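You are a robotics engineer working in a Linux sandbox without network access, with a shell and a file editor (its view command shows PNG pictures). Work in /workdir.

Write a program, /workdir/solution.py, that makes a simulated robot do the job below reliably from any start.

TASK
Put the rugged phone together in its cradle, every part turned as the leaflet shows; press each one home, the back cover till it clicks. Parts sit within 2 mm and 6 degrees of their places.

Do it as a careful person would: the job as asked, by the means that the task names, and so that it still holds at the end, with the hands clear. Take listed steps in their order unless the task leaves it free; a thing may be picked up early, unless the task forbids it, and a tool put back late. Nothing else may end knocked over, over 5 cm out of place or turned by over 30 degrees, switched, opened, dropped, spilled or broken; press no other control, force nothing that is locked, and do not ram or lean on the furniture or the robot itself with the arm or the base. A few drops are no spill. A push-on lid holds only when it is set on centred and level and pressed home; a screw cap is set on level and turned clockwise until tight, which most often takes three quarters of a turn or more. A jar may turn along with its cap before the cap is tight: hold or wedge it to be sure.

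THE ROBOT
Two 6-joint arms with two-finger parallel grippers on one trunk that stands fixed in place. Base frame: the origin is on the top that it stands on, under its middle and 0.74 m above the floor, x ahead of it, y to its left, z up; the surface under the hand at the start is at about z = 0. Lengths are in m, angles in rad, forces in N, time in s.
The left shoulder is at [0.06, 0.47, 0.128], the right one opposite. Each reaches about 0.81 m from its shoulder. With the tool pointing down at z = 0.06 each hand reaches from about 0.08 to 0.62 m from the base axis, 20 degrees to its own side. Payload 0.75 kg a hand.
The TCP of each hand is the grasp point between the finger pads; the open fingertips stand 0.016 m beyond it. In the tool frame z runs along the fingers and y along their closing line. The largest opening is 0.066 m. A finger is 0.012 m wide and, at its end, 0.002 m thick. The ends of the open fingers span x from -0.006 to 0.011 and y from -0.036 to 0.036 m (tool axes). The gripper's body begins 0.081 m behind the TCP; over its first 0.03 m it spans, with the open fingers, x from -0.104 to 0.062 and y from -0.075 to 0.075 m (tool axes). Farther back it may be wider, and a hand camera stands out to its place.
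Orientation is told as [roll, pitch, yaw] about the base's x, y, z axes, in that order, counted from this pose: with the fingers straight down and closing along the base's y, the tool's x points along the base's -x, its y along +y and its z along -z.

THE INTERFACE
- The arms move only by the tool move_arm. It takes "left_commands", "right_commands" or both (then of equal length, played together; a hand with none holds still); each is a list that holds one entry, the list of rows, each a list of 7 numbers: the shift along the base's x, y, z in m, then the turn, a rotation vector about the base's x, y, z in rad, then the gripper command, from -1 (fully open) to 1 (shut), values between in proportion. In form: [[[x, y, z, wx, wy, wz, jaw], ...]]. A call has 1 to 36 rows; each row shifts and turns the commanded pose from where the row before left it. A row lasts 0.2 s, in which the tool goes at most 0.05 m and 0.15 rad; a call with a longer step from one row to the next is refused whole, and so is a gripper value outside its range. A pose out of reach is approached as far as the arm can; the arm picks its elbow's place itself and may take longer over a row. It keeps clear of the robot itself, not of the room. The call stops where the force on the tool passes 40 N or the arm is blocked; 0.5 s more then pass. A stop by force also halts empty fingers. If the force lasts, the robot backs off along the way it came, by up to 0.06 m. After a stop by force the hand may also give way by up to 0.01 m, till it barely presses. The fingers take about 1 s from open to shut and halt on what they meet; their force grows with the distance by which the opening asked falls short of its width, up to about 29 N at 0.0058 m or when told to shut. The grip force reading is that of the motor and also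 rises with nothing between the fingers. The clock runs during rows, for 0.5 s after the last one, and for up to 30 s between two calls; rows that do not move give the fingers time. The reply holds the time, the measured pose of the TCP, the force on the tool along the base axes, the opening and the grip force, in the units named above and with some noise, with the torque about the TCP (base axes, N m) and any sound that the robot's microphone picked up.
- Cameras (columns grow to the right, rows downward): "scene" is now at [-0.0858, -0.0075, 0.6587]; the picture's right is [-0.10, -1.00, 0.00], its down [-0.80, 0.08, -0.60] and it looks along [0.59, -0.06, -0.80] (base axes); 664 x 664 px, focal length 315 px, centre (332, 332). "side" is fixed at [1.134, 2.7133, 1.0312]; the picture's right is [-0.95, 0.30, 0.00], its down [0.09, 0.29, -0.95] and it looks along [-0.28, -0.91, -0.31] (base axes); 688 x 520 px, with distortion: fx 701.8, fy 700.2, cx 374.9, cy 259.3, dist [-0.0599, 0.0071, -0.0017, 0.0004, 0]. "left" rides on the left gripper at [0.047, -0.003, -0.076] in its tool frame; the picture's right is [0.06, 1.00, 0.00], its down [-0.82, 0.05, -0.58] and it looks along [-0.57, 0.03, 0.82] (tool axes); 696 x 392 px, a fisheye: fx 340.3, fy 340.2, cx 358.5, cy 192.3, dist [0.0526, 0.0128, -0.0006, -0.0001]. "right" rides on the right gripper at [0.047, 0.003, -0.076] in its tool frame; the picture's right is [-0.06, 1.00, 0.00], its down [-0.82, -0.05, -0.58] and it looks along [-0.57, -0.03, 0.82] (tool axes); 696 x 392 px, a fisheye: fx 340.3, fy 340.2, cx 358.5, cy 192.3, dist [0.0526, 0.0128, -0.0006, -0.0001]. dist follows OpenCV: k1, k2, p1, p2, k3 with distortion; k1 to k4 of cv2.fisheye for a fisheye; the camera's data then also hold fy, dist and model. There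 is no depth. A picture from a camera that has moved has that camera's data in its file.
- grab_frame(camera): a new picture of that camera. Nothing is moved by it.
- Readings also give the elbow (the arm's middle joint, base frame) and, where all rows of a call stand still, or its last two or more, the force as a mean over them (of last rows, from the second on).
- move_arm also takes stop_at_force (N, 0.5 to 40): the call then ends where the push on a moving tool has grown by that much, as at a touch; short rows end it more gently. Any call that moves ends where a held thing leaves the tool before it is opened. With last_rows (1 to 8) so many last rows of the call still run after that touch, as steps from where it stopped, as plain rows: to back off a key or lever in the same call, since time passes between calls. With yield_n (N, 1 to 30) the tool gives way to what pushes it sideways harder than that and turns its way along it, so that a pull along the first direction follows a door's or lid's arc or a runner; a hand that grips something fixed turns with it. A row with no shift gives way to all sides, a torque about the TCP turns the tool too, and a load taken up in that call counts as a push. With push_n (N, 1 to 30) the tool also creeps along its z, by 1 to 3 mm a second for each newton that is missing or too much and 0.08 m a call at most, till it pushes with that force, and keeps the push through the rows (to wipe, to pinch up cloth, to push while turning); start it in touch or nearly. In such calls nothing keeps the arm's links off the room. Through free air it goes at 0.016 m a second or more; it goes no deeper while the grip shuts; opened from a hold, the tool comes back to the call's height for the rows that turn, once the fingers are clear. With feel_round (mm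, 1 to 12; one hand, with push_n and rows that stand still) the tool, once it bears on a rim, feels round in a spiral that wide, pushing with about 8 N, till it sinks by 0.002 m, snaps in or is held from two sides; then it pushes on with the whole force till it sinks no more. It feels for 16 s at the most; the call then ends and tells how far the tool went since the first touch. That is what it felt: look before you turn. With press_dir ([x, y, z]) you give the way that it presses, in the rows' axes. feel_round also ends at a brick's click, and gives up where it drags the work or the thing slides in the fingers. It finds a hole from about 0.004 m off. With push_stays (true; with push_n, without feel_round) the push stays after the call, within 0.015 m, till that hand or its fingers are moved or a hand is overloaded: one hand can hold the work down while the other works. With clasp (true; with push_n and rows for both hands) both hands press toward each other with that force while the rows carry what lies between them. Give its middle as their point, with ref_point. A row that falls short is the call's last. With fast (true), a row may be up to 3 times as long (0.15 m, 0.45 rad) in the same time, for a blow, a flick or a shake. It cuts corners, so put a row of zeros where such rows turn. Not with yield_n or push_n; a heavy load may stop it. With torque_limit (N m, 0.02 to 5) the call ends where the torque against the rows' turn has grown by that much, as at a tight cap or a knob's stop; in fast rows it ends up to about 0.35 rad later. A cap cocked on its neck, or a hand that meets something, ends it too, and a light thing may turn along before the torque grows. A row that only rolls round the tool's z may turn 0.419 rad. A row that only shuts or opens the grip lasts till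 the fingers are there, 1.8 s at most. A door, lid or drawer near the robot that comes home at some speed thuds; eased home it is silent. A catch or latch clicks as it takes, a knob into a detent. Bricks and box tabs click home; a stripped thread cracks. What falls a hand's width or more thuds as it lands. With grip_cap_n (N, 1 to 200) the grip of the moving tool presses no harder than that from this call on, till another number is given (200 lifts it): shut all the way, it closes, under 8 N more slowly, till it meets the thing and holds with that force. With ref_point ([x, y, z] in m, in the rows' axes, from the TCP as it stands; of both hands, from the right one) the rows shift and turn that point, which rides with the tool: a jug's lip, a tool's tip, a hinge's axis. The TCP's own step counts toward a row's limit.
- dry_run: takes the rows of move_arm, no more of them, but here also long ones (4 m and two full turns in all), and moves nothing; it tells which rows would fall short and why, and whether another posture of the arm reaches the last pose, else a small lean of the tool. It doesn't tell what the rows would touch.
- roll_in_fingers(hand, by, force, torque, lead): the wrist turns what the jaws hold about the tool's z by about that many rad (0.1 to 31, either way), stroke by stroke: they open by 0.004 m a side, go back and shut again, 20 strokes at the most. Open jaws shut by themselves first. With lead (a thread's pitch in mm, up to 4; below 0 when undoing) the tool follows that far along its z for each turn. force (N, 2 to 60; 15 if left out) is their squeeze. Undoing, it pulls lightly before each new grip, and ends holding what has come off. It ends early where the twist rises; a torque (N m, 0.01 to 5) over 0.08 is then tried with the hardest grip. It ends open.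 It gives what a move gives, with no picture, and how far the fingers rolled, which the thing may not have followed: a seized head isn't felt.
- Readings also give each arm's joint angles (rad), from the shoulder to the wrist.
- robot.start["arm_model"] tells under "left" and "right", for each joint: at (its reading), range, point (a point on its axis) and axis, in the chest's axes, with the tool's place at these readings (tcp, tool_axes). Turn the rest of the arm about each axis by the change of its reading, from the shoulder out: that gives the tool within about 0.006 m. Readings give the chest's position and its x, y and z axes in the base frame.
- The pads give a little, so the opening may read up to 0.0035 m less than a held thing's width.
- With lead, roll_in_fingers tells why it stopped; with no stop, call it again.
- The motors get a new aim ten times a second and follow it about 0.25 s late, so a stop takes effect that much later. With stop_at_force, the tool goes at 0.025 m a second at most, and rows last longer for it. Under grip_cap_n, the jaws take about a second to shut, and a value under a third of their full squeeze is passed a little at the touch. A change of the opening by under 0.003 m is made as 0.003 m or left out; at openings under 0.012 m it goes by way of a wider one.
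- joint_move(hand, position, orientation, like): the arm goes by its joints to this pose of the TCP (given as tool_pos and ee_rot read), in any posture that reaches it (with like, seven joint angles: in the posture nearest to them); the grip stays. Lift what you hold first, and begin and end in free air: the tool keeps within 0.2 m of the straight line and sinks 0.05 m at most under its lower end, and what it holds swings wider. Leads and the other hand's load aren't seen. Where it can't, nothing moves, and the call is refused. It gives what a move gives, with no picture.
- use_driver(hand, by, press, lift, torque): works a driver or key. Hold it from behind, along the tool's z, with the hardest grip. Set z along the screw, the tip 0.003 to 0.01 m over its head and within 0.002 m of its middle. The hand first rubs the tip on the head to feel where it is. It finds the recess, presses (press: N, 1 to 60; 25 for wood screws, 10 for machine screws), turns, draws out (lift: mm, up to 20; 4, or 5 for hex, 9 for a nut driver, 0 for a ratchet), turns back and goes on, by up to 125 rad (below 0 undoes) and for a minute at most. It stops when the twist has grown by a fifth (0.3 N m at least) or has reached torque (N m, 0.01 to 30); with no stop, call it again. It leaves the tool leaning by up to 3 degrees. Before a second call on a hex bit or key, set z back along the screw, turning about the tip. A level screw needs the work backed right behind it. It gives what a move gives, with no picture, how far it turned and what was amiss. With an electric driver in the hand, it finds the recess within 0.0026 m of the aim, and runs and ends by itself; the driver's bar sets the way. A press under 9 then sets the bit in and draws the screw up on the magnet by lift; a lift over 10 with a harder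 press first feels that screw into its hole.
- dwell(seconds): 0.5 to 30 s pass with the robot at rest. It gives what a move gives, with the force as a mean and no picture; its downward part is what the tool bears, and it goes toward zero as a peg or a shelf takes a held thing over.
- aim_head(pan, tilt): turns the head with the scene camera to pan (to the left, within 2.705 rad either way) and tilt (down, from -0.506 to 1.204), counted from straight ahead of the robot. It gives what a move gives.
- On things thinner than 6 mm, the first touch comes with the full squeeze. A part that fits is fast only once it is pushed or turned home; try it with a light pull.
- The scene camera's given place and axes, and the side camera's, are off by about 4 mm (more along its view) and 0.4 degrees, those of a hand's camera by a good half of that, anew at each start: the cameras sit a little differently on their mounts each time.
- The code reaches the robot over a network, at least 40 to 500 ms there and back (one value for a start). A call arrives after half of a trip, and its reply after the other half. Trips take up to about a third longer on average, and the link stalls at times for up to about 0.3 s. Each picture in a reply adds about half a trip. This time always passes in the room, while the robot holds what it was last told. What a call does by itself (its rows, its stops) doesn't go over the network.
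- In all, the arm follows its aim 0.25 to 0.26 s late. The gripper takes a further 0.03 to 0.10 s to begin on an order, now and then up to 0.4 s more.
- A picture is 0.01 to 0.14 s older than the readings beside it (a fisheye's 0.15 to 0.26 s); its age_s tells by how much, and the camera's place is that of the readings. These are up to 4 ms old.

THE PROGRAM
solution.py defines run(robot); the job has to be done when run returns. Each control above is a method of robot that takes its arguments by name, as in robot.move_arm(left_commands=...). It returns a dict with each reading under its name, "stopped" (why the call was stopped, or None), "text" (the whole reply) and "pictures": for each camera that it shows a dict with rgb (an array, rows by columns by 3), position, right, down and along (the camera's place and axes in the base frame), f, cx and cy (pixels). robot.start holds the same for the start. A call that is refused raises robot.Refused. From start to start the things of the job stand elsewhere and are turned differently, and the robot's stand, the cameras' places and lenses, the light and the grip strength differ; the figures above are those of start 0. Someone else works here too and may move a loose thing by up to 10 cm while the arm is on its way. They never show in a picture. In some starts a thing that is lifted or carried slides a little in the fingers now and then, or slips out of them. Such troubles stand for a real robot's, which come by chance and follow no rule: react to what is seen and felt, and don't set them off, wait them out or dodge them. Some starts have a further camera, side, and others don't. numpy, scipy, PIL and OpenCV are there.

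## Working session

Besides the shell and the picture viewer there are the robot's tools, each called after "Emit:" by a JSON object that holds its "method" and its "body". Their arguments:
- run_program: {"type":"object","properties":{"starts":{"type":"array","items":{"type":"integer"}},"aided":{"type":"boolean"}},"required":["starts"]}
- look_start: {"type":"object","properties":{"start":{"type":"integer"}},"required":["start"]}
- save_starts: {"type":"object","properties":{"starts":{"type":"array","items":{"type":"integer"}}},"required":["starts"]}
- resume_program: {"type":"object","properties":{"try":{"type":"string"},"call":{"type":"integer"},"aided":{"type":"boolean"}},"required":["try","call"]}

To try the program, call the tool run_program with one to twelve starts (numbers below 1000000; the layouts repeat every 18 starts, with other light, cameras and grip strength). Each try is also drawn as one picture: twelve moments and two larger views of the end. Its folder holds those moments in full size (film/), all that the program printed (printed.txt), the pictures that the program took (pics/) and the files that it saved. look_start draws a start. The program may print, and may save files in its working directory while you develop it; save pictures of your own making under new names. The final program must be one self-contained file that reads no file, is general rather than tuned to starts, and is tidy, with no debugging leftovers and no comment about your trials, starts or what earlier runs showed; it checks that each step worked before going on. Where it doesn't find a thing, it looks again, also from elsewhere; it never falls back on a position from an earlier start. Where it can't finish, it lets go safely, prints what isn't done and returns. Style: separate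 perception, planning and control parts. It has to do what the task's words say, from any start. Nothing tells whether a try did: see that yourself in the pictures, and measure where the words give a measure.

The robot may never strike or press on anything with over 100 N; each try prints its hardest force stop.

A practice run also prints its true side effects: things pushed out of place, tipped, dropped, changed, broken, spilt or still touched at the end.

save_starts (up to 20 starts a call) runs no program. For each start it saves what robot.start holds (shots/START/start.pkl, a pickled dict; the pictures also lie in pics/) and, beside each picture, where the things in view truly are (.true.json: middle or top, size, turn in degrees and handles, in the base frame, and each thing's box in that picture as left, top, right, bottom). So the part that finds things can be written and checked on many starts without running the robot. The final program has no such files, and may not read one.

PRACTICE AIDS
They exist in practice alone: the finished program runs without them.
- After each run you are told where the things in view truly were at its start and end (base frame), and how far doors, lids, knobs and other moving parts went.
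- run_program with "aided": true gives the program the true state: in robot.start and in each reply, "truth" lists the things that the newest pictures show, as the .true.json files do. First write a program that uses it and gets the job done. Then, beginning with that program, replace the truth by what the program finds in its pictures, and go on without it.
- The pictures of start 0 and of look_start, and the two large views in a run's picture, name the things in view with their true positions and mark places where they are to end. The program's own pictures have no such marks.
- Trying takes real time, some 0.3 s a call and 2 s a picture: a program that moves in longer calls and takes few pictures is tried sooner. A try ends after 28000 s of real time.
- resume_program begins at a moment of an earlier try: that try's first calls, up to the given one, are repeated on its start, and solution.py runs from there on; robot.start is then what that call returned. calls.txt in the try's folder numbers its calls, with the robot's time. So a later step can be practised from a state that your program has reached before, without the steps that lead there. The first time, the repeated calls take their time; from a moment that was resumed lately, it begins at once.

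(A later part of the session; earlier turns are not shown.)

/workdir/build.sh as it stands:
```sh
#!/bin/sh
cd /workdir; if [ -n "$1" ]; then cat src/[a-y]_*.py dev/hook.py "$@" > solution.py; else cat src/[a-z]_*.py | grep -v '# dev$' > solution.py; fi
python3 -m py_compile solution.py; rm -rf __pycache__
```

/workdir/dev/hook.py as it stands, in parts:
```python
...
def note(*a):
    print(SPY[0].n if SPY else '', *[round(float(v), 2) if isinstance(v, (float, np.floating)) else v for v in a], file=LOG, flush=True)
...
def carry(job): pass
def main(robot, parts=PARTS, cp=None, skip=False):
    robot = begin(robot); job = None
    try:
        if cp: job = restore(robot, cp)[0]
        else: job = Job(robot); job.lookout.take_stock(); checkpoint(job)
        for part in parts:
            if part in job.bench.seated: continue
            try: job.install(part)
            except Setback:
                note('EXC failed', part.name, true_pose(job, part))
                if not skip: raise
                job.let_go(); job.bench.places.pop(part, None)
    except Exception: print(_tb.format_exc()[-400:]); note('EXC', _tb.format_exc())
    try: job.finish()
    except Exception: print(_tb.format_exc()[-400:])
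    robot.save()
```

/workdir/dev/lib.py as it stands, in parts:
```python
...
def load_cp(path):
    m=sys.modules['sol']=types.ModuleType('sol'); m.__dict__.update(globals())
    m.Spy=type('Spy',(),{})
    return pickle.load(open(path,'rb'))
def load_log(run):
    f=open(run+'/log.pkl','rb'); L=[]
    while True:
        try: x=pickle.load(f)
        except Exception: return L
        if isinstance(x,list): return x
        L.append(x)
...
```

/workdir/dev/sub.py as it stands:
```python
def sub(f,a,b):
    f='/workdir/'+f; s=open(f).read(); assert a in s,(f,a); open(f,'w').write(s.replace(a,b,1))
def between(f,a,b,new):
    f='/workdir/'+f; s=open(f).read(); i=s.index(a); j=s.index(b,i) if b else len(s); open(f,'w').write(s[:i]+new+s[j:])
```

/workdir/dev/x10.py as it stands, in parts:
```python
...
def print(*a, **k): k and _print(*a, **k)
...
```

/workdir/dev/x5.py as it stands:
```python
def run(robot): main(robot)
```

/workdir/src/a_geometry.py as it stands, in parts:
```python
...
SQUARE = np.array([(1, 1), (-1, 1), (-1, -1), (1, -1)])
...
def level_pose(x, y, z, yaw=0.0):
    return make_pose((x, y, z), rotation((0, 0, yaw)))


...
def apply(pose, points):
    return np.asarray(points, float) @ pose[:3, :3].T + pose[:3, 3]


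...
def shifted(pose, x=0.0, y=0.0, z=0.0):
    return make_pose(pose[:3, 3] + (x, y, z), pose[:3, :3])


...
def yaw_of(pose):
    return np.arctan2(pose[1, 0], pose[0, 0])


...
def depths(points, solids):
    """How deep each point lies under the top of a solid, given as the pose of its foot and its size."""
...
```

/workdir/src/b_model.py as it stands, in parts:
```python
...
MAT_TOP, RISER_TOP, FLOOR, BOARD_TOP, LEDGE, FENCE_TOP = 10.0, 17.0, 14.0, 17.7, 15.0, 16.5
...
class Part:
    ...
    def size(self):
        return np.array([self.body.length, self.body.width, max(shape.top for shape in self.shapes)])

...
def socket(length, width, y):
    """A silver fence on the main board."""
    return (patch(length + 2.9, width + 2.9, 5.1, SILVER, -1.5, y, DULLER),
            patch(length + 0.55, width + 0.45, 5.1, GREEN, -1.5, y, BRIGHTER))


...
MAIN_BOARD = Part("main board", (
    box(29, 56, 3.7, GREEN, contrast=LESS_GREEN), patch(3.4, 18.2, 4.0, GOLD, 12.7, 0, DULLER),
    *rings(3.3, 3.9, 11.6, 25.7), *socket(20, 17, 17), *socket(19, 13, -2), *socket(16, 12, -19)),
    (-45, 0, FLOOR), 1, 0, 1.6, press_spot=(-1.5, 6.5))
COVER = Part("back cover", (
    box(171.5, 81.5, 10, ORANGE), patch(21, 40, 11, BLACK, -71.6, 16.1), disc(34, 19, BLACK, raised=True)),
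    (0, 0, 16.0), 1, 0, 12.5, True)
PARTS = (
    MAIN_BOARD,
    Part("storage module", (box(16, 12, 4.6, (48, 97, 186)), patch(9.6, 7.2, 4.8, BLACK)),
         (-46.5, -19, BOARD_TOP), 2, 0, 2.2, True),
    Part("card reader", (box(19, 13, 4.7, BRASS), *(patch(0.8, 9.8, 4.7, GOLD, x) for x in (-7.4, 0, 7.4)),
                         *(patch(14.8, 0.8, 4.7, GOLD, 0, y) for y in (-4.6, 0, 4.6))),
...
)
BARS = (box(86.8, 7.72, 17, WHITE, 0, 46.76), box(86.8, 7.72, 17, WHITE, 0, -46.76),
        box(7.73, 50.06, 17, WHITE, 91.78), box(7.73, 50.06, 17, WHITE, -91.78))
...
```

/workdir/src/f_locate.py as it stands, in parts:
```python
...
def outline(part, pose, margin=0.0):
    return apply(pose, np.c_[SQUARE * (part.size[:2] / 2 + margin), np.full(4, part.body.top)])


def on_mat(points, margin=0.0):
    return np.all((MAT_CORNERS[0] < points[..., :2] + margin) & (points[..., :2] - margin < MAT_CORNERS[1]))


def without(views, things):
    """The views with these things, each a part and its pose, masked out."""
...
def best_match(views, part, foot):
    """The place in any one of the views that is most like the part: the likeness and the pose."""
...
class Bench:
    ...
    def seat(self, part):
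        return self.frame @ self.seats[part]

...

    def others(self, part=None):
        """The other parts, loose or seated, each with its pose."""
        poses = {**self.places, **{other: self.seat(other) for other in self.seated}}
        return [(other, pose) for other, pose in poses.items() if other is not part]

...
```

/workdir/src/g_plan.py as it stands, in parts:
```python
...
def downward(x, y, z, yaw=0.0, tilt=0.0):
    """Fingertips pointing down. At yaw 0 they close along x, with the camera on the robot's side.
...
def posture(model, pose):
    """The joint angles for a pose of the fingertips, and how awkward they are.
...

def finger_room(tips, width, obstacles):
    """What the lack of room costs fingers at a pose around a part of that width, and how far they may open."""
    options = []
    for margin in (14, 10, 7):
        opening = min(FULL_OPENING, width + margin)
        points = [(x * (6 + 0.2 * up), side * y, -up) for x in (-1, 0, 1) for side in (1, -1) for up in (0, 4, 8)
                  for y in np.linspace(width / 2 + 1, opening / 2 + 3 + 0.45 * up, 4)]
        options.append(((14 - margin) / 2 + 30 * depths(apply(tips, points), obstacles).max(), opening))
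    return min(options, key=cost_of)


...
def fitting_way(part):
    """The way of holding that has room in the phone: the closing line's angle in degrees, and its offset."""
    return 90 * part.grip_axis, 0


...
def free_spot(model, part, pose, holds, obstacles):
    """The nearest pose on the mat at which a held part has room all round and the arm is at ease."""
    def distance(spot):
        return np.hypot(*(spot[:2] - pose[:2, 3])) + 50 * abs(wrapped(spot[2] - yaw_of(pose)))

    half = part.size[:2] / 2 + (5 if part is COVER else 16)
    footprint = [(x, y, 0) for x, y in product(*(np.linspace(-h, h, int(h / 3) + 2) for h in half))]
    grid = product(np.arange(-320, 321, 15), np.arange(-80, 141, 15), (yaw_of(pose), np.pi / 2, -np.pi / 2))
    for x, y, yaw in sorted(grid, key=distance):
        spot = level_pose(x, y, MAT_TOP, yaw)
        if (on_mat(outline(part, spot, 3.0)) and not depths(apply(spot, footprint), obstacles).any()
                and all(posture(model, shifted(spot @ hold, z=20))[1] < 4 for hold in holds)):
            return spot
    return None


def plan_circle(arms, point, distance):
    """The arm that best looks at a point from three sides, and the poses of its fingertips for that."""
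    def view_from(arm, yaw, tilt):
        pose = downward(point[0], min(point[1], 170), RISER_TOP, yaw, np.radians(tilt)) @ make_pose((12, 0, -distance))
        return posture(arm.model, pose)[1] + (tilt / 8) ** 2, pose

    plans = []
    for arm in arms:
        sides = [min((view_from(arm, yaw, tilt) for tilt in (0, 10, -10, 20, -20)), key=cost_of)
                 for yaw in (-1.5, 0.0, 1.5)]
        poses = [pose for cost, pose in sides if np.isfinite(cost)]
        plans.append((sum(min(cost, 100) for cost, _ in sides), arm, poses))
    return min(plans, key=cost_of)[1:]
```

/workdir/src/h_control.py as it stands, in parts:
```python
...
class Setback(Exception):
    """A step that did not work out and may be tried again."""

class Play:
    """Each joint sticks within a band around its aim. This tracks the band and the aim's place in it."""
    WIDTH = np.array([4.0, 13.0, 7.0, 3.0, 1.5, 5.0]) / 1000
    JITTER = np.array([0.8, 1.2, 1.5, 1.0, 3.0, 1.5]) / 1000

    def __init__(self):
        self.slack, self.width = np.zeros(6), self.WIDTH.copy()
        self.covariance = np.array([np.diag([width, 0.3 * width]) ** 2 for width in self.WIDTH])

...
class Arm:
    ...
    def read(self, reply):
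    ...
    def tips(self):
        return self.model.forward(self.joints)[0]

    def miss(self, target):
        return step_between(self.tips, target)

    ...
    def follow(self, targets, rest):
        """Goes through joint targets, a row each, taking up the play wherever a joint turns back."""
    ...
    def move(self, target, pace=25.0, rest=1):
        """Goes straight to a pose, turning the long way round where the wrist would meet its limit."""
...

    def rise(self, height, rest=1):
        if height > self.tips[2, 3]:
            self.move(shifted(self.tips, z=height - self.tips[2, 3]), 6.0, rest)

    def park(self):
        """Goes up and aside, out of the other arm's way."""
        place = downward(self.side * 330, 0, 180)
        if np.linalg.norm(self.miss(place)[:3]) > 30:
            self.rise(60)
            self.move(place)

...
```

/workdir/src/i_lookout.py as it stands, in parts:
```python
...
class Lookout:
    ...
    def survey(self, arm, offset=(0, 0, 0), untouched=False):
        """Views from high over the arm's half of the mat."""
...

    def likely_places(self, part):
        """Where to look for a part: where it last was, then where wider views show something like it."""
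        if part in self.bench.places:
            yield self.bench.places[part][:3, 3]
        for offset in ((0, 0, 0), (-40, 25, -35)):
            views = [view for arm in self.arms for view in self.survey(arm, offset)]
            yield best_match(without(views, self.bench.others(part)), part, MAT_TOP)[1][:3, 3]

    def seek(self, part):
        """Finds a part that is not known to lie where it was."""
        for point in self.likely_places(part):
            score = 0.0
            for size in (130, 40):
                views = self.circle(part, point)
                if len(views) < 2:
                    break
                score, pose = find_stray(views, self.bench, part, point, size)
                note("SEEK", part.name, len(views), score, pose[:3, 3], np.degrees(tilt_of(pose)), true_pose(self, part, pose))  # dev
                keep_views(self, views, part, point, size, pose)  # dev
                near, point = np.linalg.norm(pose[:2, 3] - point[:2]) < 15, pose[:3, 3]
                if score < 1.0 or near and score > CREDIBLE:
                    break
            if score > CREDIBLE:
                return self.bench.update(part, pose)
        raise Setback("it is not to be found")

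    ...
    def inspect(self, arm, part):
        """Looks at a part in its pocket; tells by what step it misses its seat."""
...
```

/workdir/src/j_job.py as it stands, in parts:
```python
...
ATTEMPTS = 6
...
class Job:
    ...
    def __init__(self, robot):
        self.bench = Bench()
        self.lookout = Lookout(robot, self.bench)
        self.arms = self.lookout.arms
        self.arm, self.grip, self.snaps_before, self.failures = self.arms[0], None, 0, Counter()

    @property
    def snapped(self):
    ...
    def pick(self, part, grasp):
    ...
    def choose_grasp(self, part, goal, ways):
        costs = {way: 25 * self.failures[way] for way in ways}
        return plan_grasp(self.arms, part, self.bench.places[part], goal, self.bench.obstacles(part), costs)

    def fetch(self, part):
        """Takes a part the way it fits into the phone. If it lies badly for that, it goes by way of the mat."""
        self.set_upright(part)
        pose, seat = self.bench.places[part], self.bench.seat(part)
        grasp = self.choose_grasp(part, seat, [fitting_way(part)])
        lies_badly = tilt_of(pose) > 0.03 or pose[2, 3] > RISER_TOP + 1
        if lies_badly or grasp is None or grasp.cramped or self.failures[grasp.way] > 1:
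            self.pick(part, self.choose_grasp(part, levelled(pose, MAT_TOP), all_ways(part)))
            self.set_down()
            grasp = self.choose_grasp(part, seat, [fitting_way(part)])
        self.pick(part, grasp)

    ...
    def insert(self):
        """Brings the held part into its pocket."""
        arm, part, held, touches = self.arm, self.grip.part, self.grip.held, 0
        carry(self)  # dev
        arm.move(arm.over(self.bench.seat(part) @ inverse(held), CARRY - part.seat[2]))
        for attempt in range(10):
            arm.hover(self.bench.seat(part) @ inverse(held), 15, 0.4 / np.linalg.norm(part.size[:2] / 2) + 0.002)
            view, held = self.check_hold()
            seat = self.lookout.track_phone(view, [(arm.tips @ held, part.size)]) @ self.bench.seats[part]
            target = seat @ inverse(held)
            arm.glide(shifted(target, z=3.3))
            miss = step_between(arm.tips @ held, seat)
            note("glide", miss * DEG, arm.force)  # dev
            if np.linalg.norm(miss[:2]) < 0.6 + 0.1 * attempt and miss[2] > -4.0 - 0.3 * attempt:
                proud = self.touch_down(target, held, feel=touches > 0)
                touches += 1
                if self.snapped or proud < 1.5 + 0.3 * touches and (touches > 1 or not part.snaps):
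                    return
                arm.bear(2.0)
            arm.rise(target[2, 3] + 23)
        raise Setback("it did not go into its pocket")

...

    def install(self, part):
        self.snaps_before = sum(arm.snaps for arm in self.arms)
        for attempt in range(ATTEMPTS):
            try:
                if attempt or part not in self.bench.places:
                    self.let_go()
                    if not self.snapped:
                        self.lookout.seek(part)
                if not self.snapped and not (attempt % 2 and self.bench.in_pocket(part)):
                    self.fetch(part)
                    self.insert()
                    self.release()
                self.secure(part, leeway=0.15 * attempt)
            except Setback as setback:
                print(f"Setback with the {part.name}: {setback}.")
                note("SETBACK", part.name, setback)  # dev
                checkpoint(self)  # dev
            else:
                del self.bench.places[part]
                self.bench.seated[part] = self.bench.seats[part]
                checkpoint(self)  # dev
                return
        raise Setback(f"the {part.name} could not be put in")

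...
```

```bash
cd /workdir; cat > /tmp/e.py <<'E'
exec(open('/workdir/dev/sub.py').read())
# lift-off
between('src/h_control.py','    def rise(self','    def park(self','''    def rise(self, height, rest=1):
        """Goes up. The shoulder starts alone, or the wrist, with its smaller play, would first swing the hand aside."""
        target = shifted(self.tips, z=height - self.tips[2, 3])
        if height > self.tips[2, 3]:
            self.follow([self.joints - (0, 0.012, 0, 0, 0, 0)], rest=1)
            note("liftoff", self.miss(target)[:3])  # dev
            self.move(target, 6.0, rest)
            note("risen", self.miss(target)[:3])  # dev

''')
sub('src/h_control.py','''class Play:''','''class Failure(Exception):
    """A step that has been given up."""


class Play:''')
# room
between('src/g_plan.py','''    half = part.size[:2] / 2 + (5 if''','def plan_circle','''    grid = product(np.arange(-320, 321, 15), np.arange(-80, 171, 15), (yaw_of(pose), np.pi / 2, -np.pi / 2))
    spots = [level_pose(x, y, MAT_TOP, yaw) for x, y, yaw in sorted(grid, key=distance)]
    for margin in (5, 1) if part is COVER else (16, 10, 5):
        half = part.size[:2] / 2 + margin
        footprint = [(x, y, 0) for x, y in product(*(np.linspace(-h, h, int(h / 3) + 2) for h in half))]
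        for spot in spots:
            if (on_mat(outline(part, spot, 3.0)) and not depths(apply(spot, footprint), obstacles).any()
                    and all(posture(model, shifted(spot @ hold, z=20))[1] < 4 for hold in holds)):
                return spot
    return None


''')
# model
sub('src/b_model.py','''BARS = (box''','''MODULES = PARTS[1:4]
BARS = (box''')
open('/workdir/src/b_model.py','a').write('''def board_with(modules):
    """The main board and the modules that are snapped into its sockets, as one part."""
    shapes = [shape for shape in MAIN_BOARD.shapes if all(shape.y != module.seat[1] for module in modules)]
    board = MAIN_BOARD
    for module in modules:
        x, y, z = np.subtract(module.seat, MAIN_BOARD.seat)
        shapes += [replace(shape, x=shape.x + x, y=shape.y + y, top=shape.top + z) for shape in module.shapes]
        board = replace(board, shapes=tuple(shapes), press_spot=(x, y))
    return board


''')
sub('src/f_locate.py','''    def others(self, part=None):''','''    def unseat(self, part):
        """Counts a seated part as loose again; gives it as one with the modules that it carries."""
        modules = [module for module in MODULES if part is MAIN_BOARD and module in self.seated]
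        whole = board_with(modules) if modules else part
        self.seated = {other: seat for other, seat in self.seated.items() if other not in (part, *modules)}
        self.seats[whole], self.places[whole] = self.seats[part], self.seat(part)
        return whole

    def others(self, part=None):''')
sub('src/j_job.py','''self.arms[0], None, 0, Counter()
''','''self.arms[0], None, 0, Counter()
        self.in_doubt = []
''')
sub('src/j_job.py','''            grasp = self.choose_grasp(part, seat, [fitting_way(part)])
        self.pick(part, grasp)
''','''            grasp = self.choose_grasp(part, seat, [fitting_way(part)])
        while self.in_doubt:
            self.recheck(self.in_doubt.pop())
        self.pick(part, grasp)
''')
sub('src/j_job.py','''        carry(self)  # dev
''','''        if part in MODULES:
            self.in_doubt = [MAIN_BOARD]
        carry(self)  # dev
''')
between('src/j_job.py','    def install(self, part):','            try:','''    def recheck(self, part):
        """Looks whether a part that no latch holds has stayed in its pocket, and puts it back if not."""
        bench, seated = self.bench, self.bench.seated
        self.arm.rise(40)
        self.arm = nearest_arm(self.arms, part.seat)
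        whole = bench.unseat(part)
        try:
            self.lookout.inspect(self.arm, whole)
            del bench.places[whole]
        except Setback as setback:
            print(f"The {part.name} needs seeing to: {setback}.")
            note("SETBACK recheck", part.name, setback)  # dev
            self.install(whole, first_attempt=1)
        bench.seated = seated

    def install(self, part, first_attempt=0):
        """Puts a part in. After a setback it is sought anew, and by turns pressed again or taken out again."""
        self.snaps_before = sum(arm.snaps for arm in self.arms)
        if part is COVER:
            self.in_doubt = [other for other in self.bench.seated if not other.snaps]
        for attempt in range(first_attempt, ATTEMPTS):
''')
sub('src/j_job.py','''raise Setback(f"the {part.name} could not be put in")''','''raise Failure(f"the {part.name} could not be put in")''')
sub('src/z_run.py','''    except Setback as setback:
        print(f"Stopping because {setback}.''','''    except (Setback, Failure) as reason:
        print(f"Stopping because {reason}.''')
sub('src/g_plan.py','''def finger_room(''','''def nearest_arm(arms, point):
    """The arm that is most at ease over a point of the phone."""
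    return min(arms, key=lambda arm: posture(arm.model, downward(*point[:2], 45))[1])


def finger_room(''')
sub('dev/hook.py','''            except Setback:
                note('EXC failed\'''','''            except Failure:
                note('EXC failed\'''')
between('src/i_lookout.py','    def likely_places','    def seek','''    def likely_places(self, part):
        """Where to look for a part: where it last was, where wider views show something like it, and round about."""
        last = [self.bench.places[part][:3, 3]] if part in self.bench.places else []
        yield from last
        for offset in ((0, 0, 0), (-40, 25, -35)):
            views = [view for arm in self.arms for view in self.survey(arm, offset)]
            yield best_match(without(views, self.bench.others(part)), part, MAT_TOP)[1][:3, 3]
        yield from (point + (*(45 * corner), 0) for point in last for corner in SQUARE)

''')
E
python3 /tmp/e.py; tail -25 src/b_model.py; grep -n "def posture" -A16 src/g_plan.py | tail -5
```

```text
    Part("charging board", (box(13.6, 42, 4.0, GREEN, contrast=LESS_GREEN), box(8.6, 8.6, 6.8, SILVER, 2.5, 0, DULLER),
                            *rings(2.1, 4.0, 5.6, 19.4)), (73.5, 10, FLOOR), 1, 1, 1.8, True),
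    Part("coin motor", (disc(13, 7.9, SILVER, raised=True), disc(8.6, 7.9, (120, 88, 172))), (54.5, -17, FLOOR), 0, 1),
    Part("loudspeaker", (box(17.9, 29.9, 8.2, BLACK), patch(11.6, 19.6, 8.6, GREY)), (54.5, 16, FLOOR), 2, 1),
    Part("battery", (box(67.4, 55.1, 8.3, BLACK), patch(10.4, 18, 8.6, GOLD, -29.1)), (8, 0, FLOOR), 1, 1, 3.5),
    COVER,
)
MODULES = PARTS[1:4]
BARS = (box(86.8, 7.72, 17, WHITE, 0, 46.76), box(86.8, 7.72, 17, WHITE, 0, -46.76),
        box(7.73, 50.06, 17, WHITE, 91.78), box(7.73, 50.06, 17, WHITE, -91.78))
PADS = tuple(patch(6, 2.5, 14.1, GOLD, *part.seat[:2]) for part in PARTS[4:12]) + (patch(4, 18, 14.1, GOLD, -22),)
CRADLE = Part("cradle", (box(172.3, 82.2, LEDGE, GREY), *BARS), (0, 0, 0), 2)


def board_with(modules):
    """The main board and the modules that are snapped into its sockets, as one part."""
    shapes = [shape for shape in MAIN_BOARD.shapes if all(shape.y != module.seat[1] for module in modules)]
    board = MAIN_BOARD
    for module in modules:
        x, y, z = np.subtract(module.seat, MAIN_BOARD.seat)
        shapes += [replace(shape, x=shape.x + x, y=shape.y + y, top=shape.top + z) for shape in module.shapes]
        board = replace(board, shapes=tuple(shapes), press_spot=(x, y))
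    return board


38-        return joints, np.inf
39-    return joints, (max(0.0, stretch - 0.86) / 0.02) ** 2 + (joints[5] / 2) ** 2
40-
41-
42-def nearest_arm(arms, point):
```

```bash
cd /workdir; cat > /tmp/e.py <<'E'
exec(open('/workdir/dev/sub.py').read())
sub('src/j_job.py','''        self.in_doubt = []
''','''        self.board_in_doubt = False
''')
sub('src/j_job.py','''        while self.in_doubt:
            self.recheck(self.in_doubt.pop())
''','''        if self.board_in_doubt:
            self.board_in_doubt = False
            self.recheck(MAIN_BOARD)
''')
sub('src/j_job.py','''        if part in MODULES:
            self.in_doubt = [MAIN_BOARD]
''','''        self.board_in_doubt = part in MODULES
''')
sub('src/j_job.py','''"""Brings the held part into its pocket."""''','''"""Brings the held part into its pocket. A module may drag the main board along as it meets its socket."""''')
sub('src/j_job.py','''        self.arm.rise(40)
        self.arm = nearest_arm(self.arms, part.seat)
        whole = bench.unseat(part)
        try:
''','''        self.arm, whole = nearest_arm(self.arms, part.seat), bench.unseat(part)
        try:
            self.arm.rise(40)
''')
sub('src/j_job.py','''        self.snaps_before = sum(arm.snaps for arm in self.arms)
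        if part is COVER:
            self.in_doubt = [other for other in self.bench.seated if not other.snaps]
''','''        if part is COVER:
            for other in [other for other in self.bench.seated if not other.snaps]:
                self.recheck(other)
        self.snaps_before = sum(arm.snaps for arm in self.arms)
''')
E
python3 /tmp/e.py; ./build.sh dev/x5.py; awk 'length>120' src/*.py | grep -v '# dev'
```

```text
(no output)
```

Emit:
{"method": "run_program", "body": {"starts": [38,39], "aided": true}}

```text
start 38: the program ran to its end; ended at 1572 s after 991 calls; force stops 0; side effects: none; picture: runs/030_start38/film.png
truly, at the start (base frame, m): phone main board middle [0.38, 0.185, 0.02], turned -82.0 degrees; earpiece middle [0.245, 0.245, 0.021], turned -15.0 degrees; earphone socket middle [0.22, -0.14, 0.021], turned -76.0 degrees; loudspeaker middle [0.29, -0.13, 0.021], turned -20.0 degrees; coin motor middle [0.38, -0.075, 0.021], turned -90.0 degrees; rugged battery middle [0.39, -0.005, 0.021], turned -85.0 degrees; shield can middle [0.405, 0.115, 0.02], turned -100.0 degrees; card reader middle [0.38, 0.065, 0.02], turned -78.0 degrees; storage module middle [0.4, 0.245, 0.02], turned -10.0 degrees; main camera middle [0.28, 0.17, 0.022], turned -75.0 degrees; wide camera middle [0.32, 0.235, 0.022], turned -102.0 degrees; front camera middle [0.215, 0.18, 0.021], turned -70.0 degrees; charging board middle [0.385, -0.135, 0.021], turned -100.0 degrees; back cover middle [0.292, -0.259, 0.02], turned 38.0 degrees; phone work board middle [0.305, 0.02, 0.009], turned -90.0 degrees; phone frame middle [0.26, 0.02, 0.014], turned -90.0 degrees
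truly, at the end (base frame, m): phone main board middle [0.26, 0.064, 0.017], turned -90.0 degrees; earpiece middle [0.234, 0.091, 0.018], turned -90.0 degrees; earphone socket middle [0.237, -0.054, 0.018], turned -90.0 degrees; loudspeaker middle [0.277, -0.035, 0.018], turned -90.0 degrees; coin motor middle [0.244, -0.035, 0.018], turned -90.0 degrees; rugged battery middle [0.261, 0.012, 0.018], turned -90.0 degrees; shield can middle [0.277, 0.066, 0.021], turned -90.0 degrees; card reader middle [0.258, 0.066, 0.021], turned -89.0 degrees; storage module middle [0.241, 0.066, 0.021], turned -89.0 degrees; main camera middle [0.285, 0.092, 0.019], turned -90.0 degrees; wide camera middle [0.266, 0.092, 0.019], turned -90.0 degrees; front camera middle [0.25, 0.092, 0.018], turned -91.0 degrees; charging board middle [0.271, -0.054, 0.018], turned -90.0 degrees; back cover middle [0.26, 0.02, 0.026], turned -90.0 degrees; yellow small plug middle [0.206, 0.401, 0.009], turned 90.0 degrees; blue flat plug middle [0.214, 0.439, 0.009], turned 90.0 degrees
The battery needs seeing to: it does not lie in its pocket.

start 39: the program ran to its end; ended at 1870 s after 1182 calls; force stops 0; side effects: none; picture: runs/030_start39/film.png
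truly, at the start (base frame, m): phone main board middle [0.43, 0.135, 0.02], turned -82.0 degrees; earpiece middle [0.295, 0.195, 0.021], turned -15.0 degrees; earphone socket middle [0.27, -0.19, 0.021], turned -76.0 degrees; loudspeaker middle [0.34, -0.18, 0.021], turned -20.0 degrees; coin motor middle [0.43, -0.125, 0.021], turned -90.0 degrees; rugged battery middle [0.44, -0.055, 0.021], turned -85.0 degrees; shield can middle [0.455, 0.065, 0.02], turned -100.0 degrees; card reader middle [0.43, 0.015, 0.02], turned -78.0 degrees; storage module middle [0.45, 0.195, 0.02], turned -10.0 degrees; main camera middle [0.33, 0.12, 0.022], turned -75.0 degrees; wide camera middle [0.37, 0.185, 0.022], turned -102.0 degrees; front camera middle [0.265, 0.13, 0.021], turned -70.0 degrees; charging board middle [0.435, -0.185, 0.021], turned -100.0 degrees; back cover middle [0.301, -0.31, 0.02], turned 85.0 degrees; phone frame middle [0.31, -0.03, 0.014], turned -90.0 degrees; phone work board middle [0.355, -0.03, 0.009], turned -90.0 degrees
truly, at the end (base frame, m): phone main board middle [0.31, 0.015, 0.017], turned -90.0 degrees; earpiece middle [0.284, 0.042, 0.018], turned -90.0 degrees; earphone socket middle [0.286, -0.103, 0.018], turned -91.0 degrees; loudspeaker middle [0.326, -0.084, 0.018], turned -90.0 degrees; coin motor middle [0.293, -0.084, 0.018], turned -89.0 degrees; rugged battery middle [0.31, -0.037, 0.018], turned -90.0 degrees; shield can middle [0.327, 0.017, 0.021], turned -90.0 degrees; card reader middle [0.308, 0.017, 0.021], turned -94.0 degrees; storage module middle [0.291, 0.017, 0.021], turned -91.0 degrees; main camera middle [0.335, 0.043, 0.019], turned -90.0 degrees; wide camera middle [0.316, 0.043, 0.019], turned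 -90.0 degrees; front camera middle [0.3, 0.042, 0.018], turned -90.0 degrees; charging board middle [0.32, -0.103, 0.018], turned -90.0 degrees; back cover middle [0.31, -0.029, 0.026], turned -90.0 degrees; yellow small plug middle [0.256, 0.351, 0.009], turned 90.0 degrees; blue flat plug middle [0.264, 0.389, 0.009], turned 90.0 degrees
The battery needs seeing to: it does not lie in its pocket.
```

```bash
cd /workdir; for r in 38 39; do grep -n "SEATED\|SETBACK\|SEEK\|HOME" runs/030_start$r/notes.txt | cut -c1-200 | tail -42 | grep -v "HOME"; done; cat > /tmp/a.py <<'E'
import re,glob,numpy as np
np.set_printoptions(suppress=True,precision=2,linewidth=200)
num=lambda l:[float(x) for x in re.findall(r'-?\d+\.?\d*(?:e-?\d+)?',l)]
for k in ('liftoff','risen'):
    V=np.array([num(l)[1:4] for f in glob.glob('/workdir/runs/030*/notes.txt') for l in open(f) if k in l])
    print(k,len(V),np.percentile(np.hypot(V[:,0],V[:,1]),[10,50,90,100]),np.percentile(V[:,2],[0,10,50,90,100]))
E
python3 /tmp/a.py
```

```text
101:139 SEATED main board 487.3 0.78 [ 0.01 -0.19  0.62 -0.9  -0.42 -0.29] (array([0.05, 0.06, 0.05, 0.01]), 'tilt', 0)
112:156 SEATED main board 487.3 0.81 [-0.2   0.02  0.36 -0.58 -0.05 -0.18] (array([-0.03,  0.76,  0.01,  0.11]), 'tilt', 0)
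174:227 SEATED main board 445.1 0.75 [-0.04 -0.74  1.01 -1.56 -0.03  0.01] (array([ 0.62, -0.53, -0.03, -0.02]), 'tilt', 0)
210:270 SEATED main board 379.2 0.87 [-0.47 -0.51  0.76 -1.37  0.54 -0.11] (array([-0.67, -0.43, -0.02, -0.08]), 'tilt', 0)
248:312 SEATED main board 300.45 0.81 [-0.49 -0.66  1.44 -1.67  0.52  0.02] (array([-0.41,  0.28,  0.02, -0.01]), 'tilt', 0)
362:449 SEATED earpiece 58.4 0.98 [-0.09  0.37 -0.14  0.49 -0.14 -0.21] (array([-0.37,  0.25, -0.14, -0.15]), 'tilt', 0)
372:465 SEATED earpiece 58.4 1.0 [ 0.06  0.34 -0.06 -0.21  0.55  0.07] (array([ 0.66,  0.23, -0.05, -0.18]), 'tilt', 0)
465:579 SEATED earphone socket 79.5 0.99 [-0.33 -0.05 -0.17 -1.23 -0.37 -0.38] (array([ 0.05,  0.4 , -0.16,  0.29]), 'tilt', 0)
475:597 SEATED earphone socket 79.5 0.97 [-0.39  0.23 -0.15 -0.91 -0.29  0.04] (array([ 0.  ,  0.3 , -0.18,  0.29]), 'tilt', 0)
539:680 SEATED charging board 106.9 0.66 [ 0.14  0.14  1.48  0.39 -0.15 -0.25] (array([-0.12,  0.29,  0.9 , -0.57]), 'tilt', 0)
594:758 SEATED coin motor 44.8 0.95 [ 0.19  0.06 -0.04 -0.15 -0.24 -0.  ] (array([-0.11,  0.35,  0.08,  0.35]), 'tilt', 0)
604:773 SEATED coin motor 45.5 0.91 [ 0.18  0.24  0.12 -0.25  0.46  0.  ] (array([-0.5 ,  0.48,  0.02,  0.31]), 'tilt', 0)
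639:815 SEATED loudspeaker 107.65 0.77 [ 0.24  0.05  0.32 -0.48  0.06  1.06] (array([-0.04,  0.32, -0.09,  0.25]), 'tilt', 0)
651:837 SEATED loudspeaker 107.65 0.72 [ 0.04 -0.    0.24 -0.08  0.74  0.06] (array([ 0.06,  0.41, -0.04,  0.32]), 'tilt', 0)
684:872 SEATED battery 190.75 0.86 [0.08 0.17 0.74 0.12 0.27 0.04] (array([-0.66,  0.9 , -0.09, -0.41]), 'tilt', 0)
694:887 SEATED battery 194.7 0.87 [0.23 0.22 0.61 0.01 0.4  0.03] (array([-0.79,  0.61, -0.08, -0.38]), 'tilt', 0)
701:893 SEATED main board 300.45 0.65 [ 0.3  -1.06  1.79 -1.83 -0.11 -0.14] (array([ 0.48, -0.24,  0.3 , -0.38]), 'tilt', 0)
704:895 SEATED earpiece 58.4 0.92 [ 0.05  0.04 -0.41  1.07  0.48  0.03] (array([ 0.09,  0.04, -0.01, -0.33]), 'tilt', 0)
709:901 SEATED earphone socket 79.5 0.97 [-0.17  0.31 -0.37 -0.24 -0.09 -0.19] (array([-0.23,  0.29, -0.19, -0.4 ]), 'tilt', 0)
712:903 SEATED coin motor 45.5 1.0 [-0.06  0.3   0.07  0.38 -0.06  0.  ] (array([-0.18,  0.56, -0.13, -0.44]), 'tilt', 0)
715:905 SEATED loudspeaker 106.95 0.76 [-0.13 -0.23  0.91  0.39 -0.07 -0.11] (array([ 0.02,  0.14, -0.27,  0.58]), 'tilt', 0)
720:912 SEATED battery 190.1 0.74 [-0.45 -0.92  1.83 -1.9   0.95  0.05] (array([-0.59,  0.46,  0.32, -0.42]), 'tilt', 0)
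721:912 SETBACK recheck battery it does not lie in its pocket
730:923 SEEK battery 3 1.35 [ 7.41  0.21 14.97] 2.98 (array([-0.41,  0.79, -0.97, -0.06]), 'tilt', 0)
733:925 SEATED battery 198.6 0.88 [ 0.48  0.13  1.08 -0.    0.28  0.03] (array([-0.59,  0.77, -0.07, -0.24]), 'tilt', 0)
743:940 SEATED battery 198.6 0.86 [0.5  0.18 0.89 0.41 0.5  0.1 ] (array([-0.53,  0.63,  0.01, -0.25]), 'tilt', 0)
69:96 SEATED main board 487.3 0.75 [ 0.11 -0.24  0.43 -0.61 -0.31  0.13] (array([ 0.18, -0.02,  0.05, -0.16]), 'tilt', 0)
80:111 SEATED main board 487.3 0.9 [-0.44 -0.21  0.33 -0.6   0.86  0.  ] (array([-0.66,  0.04,  0.09, -0.08]), 'tilt', 0)
170:225 SEATED storage module 54.6 0.96 [ 0.09 -0.5   0.73  0.5  -0.26 -0.55] (array([ 0.05,  0.33,  1.17, -0.89]), 'tilt', 0)
183:243 SEATED main board 445.1 0.78 [ 0.14  0.31 -0.12 -1.13 -0.69  0.19] (array([0.38, 0.63, 0.08, 0.09]), 'tilt', 0)
288:383 SEATED card reader 39.7 0.95 [ 0.48 -0.33  1.08 -0.3  -0.77 -4.77] (array([ 0.  , -0.4 ,  1.24, -6.08]), 'tilt', 0)
303:407 SEATED main board 379.2 0.71 [-0.03 -0.73  1.55 -2.23  0.92  0.01] (array([ 0.2 , -0.59, -0.1 ,  0.07]), 'tilt', 0)
351:464 SEATED main board 300.45 0.73 [-0.45 -0.37  1.15 -1.21  1.06  0.01] (array([-0.68,  0.38,  0.04, -0.03]), 'tilt', 0)
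457:590 SEATED earpiece 58.4 0.96 [-0.26  0.3   0.33 -0.28  0.37  0.34] (array([ 0.2 ,  0.24, -0.14,  0.12]), 'tilt', 0)
467:605 SEATED earpiece 58.4 0.99 [-0.24  0.17  0.47  0.09  0.16 -0.3 ] (array([ 0.27,  0.43, -0.08, -0.1 ]), 'tilt', 0)
562:720 SEATED earphone socket 79.5 0.98 [-0.33  0.02 -0.1  -0.26 -0.08 -0.04] (array([-0.12,  0.55, -0.2 ,  0.02]), 'tilt', 0)
572:735 SEATED earphone socket 79.5 0.98 [ 0.24  0.01 -0.2   0.27  0.03  0.06] (array([-0.12,  0.39, -0.25, -0.03]), 'tilt', 0)
646:832 SEATED charging board 106.9 0.7 [ 0.07  0.15  1.38 -0.77  0.42  0.2 ] (array([-0.73, -0.17,  0.79, -0.39]), 'tilt', 0)
685:883 SEATED coin motor 45.5 0.98 [ 0.04 -0.13 -0.05 -0.05  0.15 -0.  ] (array([0.17, 0.21, 0.03, 0.5 ]), 'tilt', 0)
695:900 SEATED coin motor 45.5 0.91 [ 0.12 -0.54 -0.01  0.44 -0.04  0.  ] (array([ 0.17, -0.81,  0.01,  0.47]), 'tilt', 0)
761:980 SEATED loudspeaker 107.65 0.91 [ 0.04 -0.41  0.73 -2.49  0.88 -0.17] (array([-0.24, -0.49, -0.18, -0.5 ]), 'tilt', 0)
774:1003 SEATED loudspeaker 107.65 0.79 [ 0.31 -0.33  0.75  0.49 -0.21  0.01] (array([-0.44, -0.55,  0.02, -0.54]), 'tilt', 0)
807:1042 SEATED battery 192.95 0.87 [0.23 0.08 0.48 0.11 0.76 0.05] (array([-0.57,  0.2 , -0.26,  0.41]), 'tilt', 0)
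817:1057 SEATED battery 193.55 0.87 [ 0.34  0.08  0.44  0.4   0.76 -0.  ] (array([-0.76, -0.04, -0.28,  0.28]), 'tilt', 0)
824:1063 SEATED main board 300.45 0.62 [ 0.18 -0.93  1.75 -1.6   1.32 -0.24] (array([ 0.51, -0.56,  0.31,  0.42]), 'tilt', 0)
827:1065 SEATED earpiece 58.4 0.93 [ 0.16  0.05 -0.29  1.51 -0.08 -0.12] (array([ 0.36, -0.64,  0.02,  0.43]), 'tilt', 0)
832:1071 SEATED earphone socket 79.5 0.96 [-0.24  0.15  0.03 -0.94  0.26 -0.18] (array([ 0.07,  0.44, -0.04,  0.28]), 'tilt', 0)
835:1073 SEATED coin motor 44.8 0.98 [-0.06  0.35  0.12  0.07 -0.1  -0.  ] (array([ 0.07,  0.35, -0.01,  0.34]), 'tilt', 0)
838:1075 SEATED loudspeaker 106.95 0.73 [-0.22 -0.68  0.81  0.1   0.02 -0.21] (array([-0.56, -0.57,  0.02,  0.27]), 'tilt', 0)
841:1077 SEATED battery 190.1 0.79 [-0.1  -0.9   1.59 -1.15 -2.42 -1.76] (array([-0.4 , -0.12,  0.35,  0.19]), 'tilt', 0)
842:1077 SETBACK recheck battery it does not lie in its pocket
851:1088 SEEK battery 3 1.38 [ 7.47 -0.23 15.15] 1.99 (array([-0.47,  0.23, -1.15,  0.38]), 'tilt', 0)
854:1090 SEATED battery 191.1 0.86 [0.31 0.05 0.49 0.3  0.71 0.01] (array([-0.44, -0.14, -0.09,  0.32]), 'tilt', 0)
864:1105 SEATED battery 192.85 0.85 [ 0.5   0.1   0.74  0.34  0.59 -0.03] (array([-1.04, -0.2 , -0.25,  0.3 ]), 'tilt', 0)
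liftoff 146 [0.51 1.18 2.28 3.7 ] [-7.38  6.17 13.47 18.13 23.22]
risen 146 [0.51 1.58 3.35 5.48] [-5.32 -2.65 -0.04  2.12  4.76]
```

```bash
cd /workdir; awk '$1>=243 && $1<=410' runs/030_start39/notes.txt | grep -v "look\|hover\|liftoff\|risen\|slid\|mark\|likeness" | cut -c1-170
```

```text
243 phone 94.4 1.0 [-0.38  0.3  -0.08  0.   -0.   -0.09]
243 SEATED main board 445.1 0.78 [ 0.14  0.31 -0.12 -1.13 -0.69  0.19] (array([0.38, 0.63, 0.08, 0.09]), 'tilt', 0)
243 pick card reader right [ 0.    0.33 -0.95] (0, 0) 14
250 located 46.0 1.0 [-45.08 120.19  17.03] 12.33 (array([ 0.08, -0.19, -0.03, -0.33]), 'tilt', 0)
257 located 80.1 1.0 [-44.86 120.18  17.12] 12.17 (array([-0.14, -0.18, -0.12, -0.17]), 'tilt', 0)
257 gate [-0.28 -0.01  0.17 -0.07  0.32  0.45]
260 glide [ 0.45 -0.23  0.24 -0.2   0.24  0.51] [-1.59 -0.33  1.1 ]
261 rested [ 0.01 -0.    0.44 -0.09  0.32  0.54] [ 1.72 -1.07 -0.2 ]
262 grip 17.9 19 [ 1.17 -0.19  0.56 -0.17 -0.08  0.38] [-1.71  1.1   2.13]
265 hold 14.1 1.0 [-0.43 -0.    2.95] [ 1.05 -0.    0.    0.02 -0.09 -0.09] 17.9
265 CHECKPOINT
269 hold 14.1 0.86 [-0.32  0.    2.93] [ 1.16  0.   -0.02  0.    1.91 -0.03] 17.9
269 phone 159.64 0.83 [-0.49  0.48  0.01 -0.02 -0.01 -0.08]
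273 glide [ 0.6   0.4  -3.19 -1.62 -0.02  0.4 ] [0.59 0.61 1.1 ]
277 hold 14.1 0.99 [-0.65 -0.    2.95] [ 0.83 -0.    0.    0.   -0.16 -0.02] 17.9
277 phone 166.1 0.86 [-0.67  0.34  0.18  0.01 -0.    0.06]
282 glide [ 1.59 -0.76 -3.    2.44 -0.21 -0.42] [-1.3  -0.13  1.9 ]
287 hold 14.1 0.85 [-0.61 -0.    2.95] [ 0.87 -0.    0.    0.   -0.16 -0.03] 17.9
287 phone 159.14 0.81 [-0.95  0.18  0.11  0.01  0.   -0.03]
292 glide [-1.01  0.59 -2.05 -0.05  0.48 -0.19] [1.6  0.23 0.8 ]
296 hold 14.1 0.79 [-0.54 -0.    2.95] [ 0.94 -0.    0.    0.01 -0.06 -0.05] 17.9
296 phone 158.54 0.83 [-0.42 -0.04  0.13  0.    0.    0.16]
303 glide [ 1.77 -0.07 -2.71 -0.28  0.19  0.6 ] [ 1.22 -0.88  1.7 ]
307 hold 14.1 0.98 [-0.63  0.    2.95] [ 0.85  0.    0.   -0.   -0.14  0.01] 17.9
307 phone 168.7 0.78 [-0.53  0.18  0.11 -0.02 -0.    0.03]
316 glide [-1.23 -0.24 -2.9  -0.23 -0.94 -0.46] [-0.92  0.78  0.1 ]
321 hold 14.1 0.98 [-0.56 -0.    2.95] [ 0.92 -0.    0.    0.01 -0.13 -0.05] 17.9
321 phone 159.49 0.83 [ 0.7  -0.08 -0.03 -0.02  0.01 -0.04]
326 glide [ 0.2   0.42 -3.16  0.09 -0.18  0.13] [-1.21  0.58  1.4 ]
331 DEPTH card reader 2.95 0.95 [ 0.09 -0.46] 2.6
332 lean 6 [-46.06  -1.97  21.08] [-1.22  0.45  8.27] 
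333 lean 12 [-45.95  -2.12  21.01] [-1.73  0.65 10.67] 
334 lean 17 [-45.92  -2.45  20.82] [-3.79  2.05 14.56] 
335 lean 22 [-45.98  -2.76  20.55] [ 2.08  0.09 18.47] 
336 lean 26 [-46.09  -3.26  20.14] [-3.93  2.39 27.16] 
337 HELDPRESS card reader False [ 1.08  0.1  -0.48 -0.16 -0.41  0.15] [ 6.02 -1.9   8.4 ]
344 hold 14.1 0.98 [-0.68 -0.    3.06] [ 0.8  -0.    0.12 -0.   -0.78 -0.  ] 17.9
344 phone 157.04 0.82 [-0.11 -0.13  0.14 -0.01 -0.   -0.09]
351 glide [ 1.55  0.09 -2.81  0.87 -0.2   0.13] [ 0.3  -0.19  0.7 ]
359 hold 14.1 0.93 [-0.65 -0.    2.95] [ 0.83 -0.    0.    0.03 -0.17 -0.16] 17.9
359 phone 160.24 0.8 [-0.76 -0.05  0.08 -0.01  0.   -0.11]
364 glide [-0.09  0.32 -2.08 -0.78  0.31 -1.12] [-1.51  0.57  0.4 ]
368 DEPTH card reader 2.95 1.0 [ 0.1  -0.12] 2.4
371 FELT card reader 2.95 0.41 [0.75 1.5 ] [2.28 1.27 6.04]
372 lean 6 [-48.02  -3.82  21.19] [-0.53  1.73  6.37] 
373 lean 12 [-48.04  -3.91  20.97] [-1.93  2.34 10.77] 
374 lean 17 [-48.01  -4.06  20.66] [ 0.24  2.6  14.36] 
375 lean 22 [-47.77  -4.15  20.61] [-1.36  3.42 19.45] 
376 lean 26 [-47.68  -4.3   20.35] [-0.76  3.44 24.17] 
377 HELDPRESS card reader False [ 0.3   1.64 -0.32 -1.61  0.21 -0.35] [ 1.16  1.32 11.09]
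383 phone 191.68 0.83 [-0.51 -0.53  0.06 -0.    0.    0.08]
383 SEATED card reader 39.7 0.95 [ 0.48 -0.33  1.08 -0.3  -0.77 -4.77] (array([ 0.  , -0.4 ,  1.24, -6.08]), 'tilt', 0)
392 lean 6 [-47.52  -2.12  23.98] [-4.95  1.57  8.95] 
393 lean 12 [-47.42  -2.12  23.88] [ 1.39 -1.27  8.94] 
394 lean 17 [-47.54  -2.33  23.56] [-2.04  0.62 15.65] 
395 lean 22 [-47.53  -2.42  23.4 ] [-1.78  0.5  20.22] 
396 lean 26 [-47.39  -2.55  23.22] [-1.4   0.14 24.11] ['heard: snap']
397 PRESSED card reader True [ 0.38 -0.46 -0.41 -0.34 -0.46 -0.38] [ 4.13 -2.36  7.8 ]
400 CHECKPOINT
407 phone 84.9 1.0 [-0.21 -0.46  0.09  0.01  0.01 -0.07]
407 SEATED main board 379.2 0.71 [-0.03 -0.73  1.55 -2.23  0.92  0.01] (array([ 0.2 , -0.59, -0.1 ,  0.07]), 'tilt', 0)
407 pick shield can left [-0.   -0.22 -0.97] (0, 0) 14
409 located 47.25 0.99 [-95.13 145.14  16.99] 170.01 (array([  0.13,  -0.14,   0.01, 180.01]), 'tilt', 0)
```

```bash
cd /workdir; cat > /tmp/a.py <<'E'
exec(open('/workdir/dev/lib.py').read())
run='/workdir/runs/030_start39'
job=load_cp(run+'/cp265.pkl')[0]; L=load_log(run); a=job.arms[1]
for n,(name,kw,rep) in enumerate(L,1):
    if 328<=n<=340 or 363<=n<=400:
        if name=='move_arm':
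            a.read(rep)
            T={t['name']:t for t in rep.get('truth') or []}; t=T.get('card reader',{})
            print(n,'tips',a.tips[:3,3],'F',a.force.round(), round(a.opening,1), t.get('centre'),t.get('yaw'),t.get('tilt'),rep.get('heard') or '')
E
python3 /tmp/a.py
```

```text
328 tips [-45.23  -2.33  22.46] F [ 1. -1.  0.] 17.9 [0.308, 0.016, 0.022] -90.0 6 
329 tips [-45.23  -2.24  22.26] F [ 2. -1.  1.] 17.9 [0.308, 0.016, 0.022] -90.0 6 
330 tips [-45.78  -2.09  21.66] F [-1.  0.  2.] 17.9 [0.309, 0.016, 0.022] -90.0 6 
331 tips [-45.89  -1.97  21.47] F [ 1. -0.  3.] 17.9 [0.309, 0.016, 0.022] -90.0 6 
332 tips [-46.06  -1.92  20.96] F [-1.  0.  8.] 17.9 [0.309, 0.016, 0.021] -90.0 6 
333 tips [-45.95  -2.07  20.89] F [-2.  1. 11.] 17.9 [0.309, 0.016, 0.021] -90.0 6 
334 tips [-45.92  -2.39  20.71] F [-4.  2. 15.] 17.9 [0.308, 0.016, 0.021] -90.0 6 
335 tips [-45.98  -2.71  20.43] F [ 2.  0. 18.] 17.9 [0.308, 0.016, 0.021] -90.0 6 
336 tips [-46.09  -3.2   20.02] F [-4.  2. 27.] 17.9 [0.308, 0.016, 0.021] -90.0 6 
337 tips [-46.88  -2.53  21.  ] F [ 6. -2.  8.] 17.9 [0.308, 0.017, 0.021] -90.0 6 
338 tips [-47.14  -2.34  21.24] F [ 1. -0.  6.] 17.9 [0.308, 0.017, 0.022] -90.0 6 
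339 tips [-47.18  -2.55  23.19] F [-1.  1. -1.] 17.9 [0.308, 0.017, 0.023] -90.0 6 
340 tips [-50.82  -1.57  48.83] F [-2.  1. -1.] 17.9 [0.309, 0.021, 0.049] -90.0 6 
363 tips [-48.85  -2.39  25.51] F [-0.  1.  1.] 17.9 [0.308, 0.019, 0.026] -89.0 7 
364 tips [-47.2   -2.64  22.71] F [-2.  1.  0.] 17.9 [0.308, 0.017, 0.023] -89.0 6 
365 tips [-47.34  -2.45  22.27] F [-0. -0.  2.] 17.9 [0.308, 0.018, 0.023] -89.0 6 
366 tips [-47.05  -2.44  22.07] F [-1. -0.  2.] 17.9 [0.308, 0.018, 0.022] -89.0 6 
367 tips [-47.28  -2.26  21.83] F [ 0. -1.  2.] 17.9 [0.308, 0.018, 0.022] -89.0 6 
368 tips [-47.38  -2.16  21.63] F [ 1. -1.  2.] 17.9 [0.309, 0.018, 0.022] -89.0 7 
369 tips [-47.86  -3.78  21.02] F [1. 2. 6.] 17.9 [0.307, 0.018, 0.022] -90.0 7 
370 tips [-48.13  -3.69  21.13] F [9. 0. 7.] 17.9 [0.307, 0.018, 0.022] -90.0 7 
371 tips [-48.04  -3.78  21.03] F [2. 1. 6.] 17.9 [0.307, 0.018, 0.022] -90.0 7 
372 tips [-48.04  -3.78  21.03] F [-1.  2.  6.] 17.9 [0.307, 0.018, 0.022] -90.0 7 
373 tips [-48.06  -3.88  20.82] F [-2.  2. 11.] 17.9 [0.307, 0.018, 0.022] -90.0 7 
374 tips [-48.02  -4.02  20.51] F [ 0.  3. 14.] 17.9 [0.307, 0.018, 0.021] -90.0 7 
375 tips [-47.78  -4.11  20.45] F [-1.  3. 19.] 17.9 [0.307, 0.018, 0.021] -90.0 7 
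376 tips [-47.69  -4.26  20.2 ] F [-1.  3. 24.] 17.9 [0.307, 0.017, 0.021] -90.0 7 
377 tips [-47.58  -3.92  20.95] F [ 1.  1. 11.] 17.9 [0.307, 0.018, 0.022] -90.0 7 
378 tips [-48.12  -3.49  22.13] F [ 6. -0.  1.] 17.9 [0.307, 0.018, 0.023] -90.0 7 
379 tips [-51.94  -6.46  21.54] F [1. 1. 1.] 25.2 [0.307, 0.019, 0.022] -90.0 1 
380 tips [-54.3   -8.55  29.07] F [-0.  1. -0.] 24.9 [0.307, 0.02, 0.025] -96.0 20 
381 tips [-56.4   -9.67  42.16] F [ 0. -0. -1.] 24.9 [0.307, 0.017, 0.022] -96.0 0 
382 tips [-49.02  -6.16  40.94] F [ 5. -3. -0.] 66.1 [0.307, 0.017, 0.022] -96.0 0 
384 tips [-46.05  -2.51  42.38] F [ 5. -2. -1.] 0.0 [0.307, 0.017, 0.022] -96.0 0 
385 tips [-47.12  -1.31  30.23] F [-2.  2.  0.] 0.0 [0.307, 0.017, 0.022] -96.0 0 
386 tips [-48.12  -2.68  29.91] F [-1.  0.  1.] 0.0 [0.307, 0.017, 0.022] -96.0 0 
387 tips [-48.49  -2.57  28.87] F [-1. -0.  1.] 0.0 [0.307, 0.017, 0.022] -96.0 0 
388 tips [-48.38  -2.47  27.98] F [1. 0. 0.] 0.0 [0.307, 0.017, 0.022] -96.0 0 
389 tips [-48.8   -2.14  27.67] F [0. 0. 1.] 0.0 [0.307, 0.017, 0.022] -96.0 0 
390 tips [-48.72  -1.77  25.77] F [ 1. -0.  1.] 0.0 [0.307, 0.017, 0.022] -96.0 0 
391 tips [-47.32  -2.03  24.15] F [ 1. -1.  1.] 0.0 [0.307, 0.017, 0.022] -96.0 0 
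392 tips [-47.5   -2.12  23.78] F [-5.  2.  9.] 0.0 [0.307, 0.017, 0.021] -96.0 1 
393 tips [-47.4   -2.12  23.69] F [ 1. -1.  9.] 0.0 [0.307, 0.017, 0.021] -95.0 0 
394 tips [-47.52  -2.33  23.37] F [-2.  1. 16.] 0.0 [0.307, 0.017, 0.021] -95.0 1 
395 tips [-47.51  -2.42  23.21] F [-2.  1. 20.] 0.0 [0.307, 0.016, 0.021] -95.0 1 
396 tips [-47.37  -2.55  23.03] F [-1.  0. 24.] 0.0 [0.307, 0.016, 0.021] -95.0 1 snap
397 tips [-47.37  -2.14  22.61] F [ 4. -2.  8.] 0.0 [0.307, 0.017, 0.02] -95.0 0 
398 tips [-47.27  -2.04  22.71] F [ 2. -1.  5.] 0.0 [0.308, 0.017, 0.02] -95.0 0 
399 tips [-47.35  -1.85  24.95] F [-5.  2. -1.] 0.0 [0.307, 0.017, 0.021] -94.0 0 
400 tips [-45.9   -2.92  35.24] F [-1.  0. -2.] 0.0 [0.307, 0.017, 0.021] -94.0 0 
```

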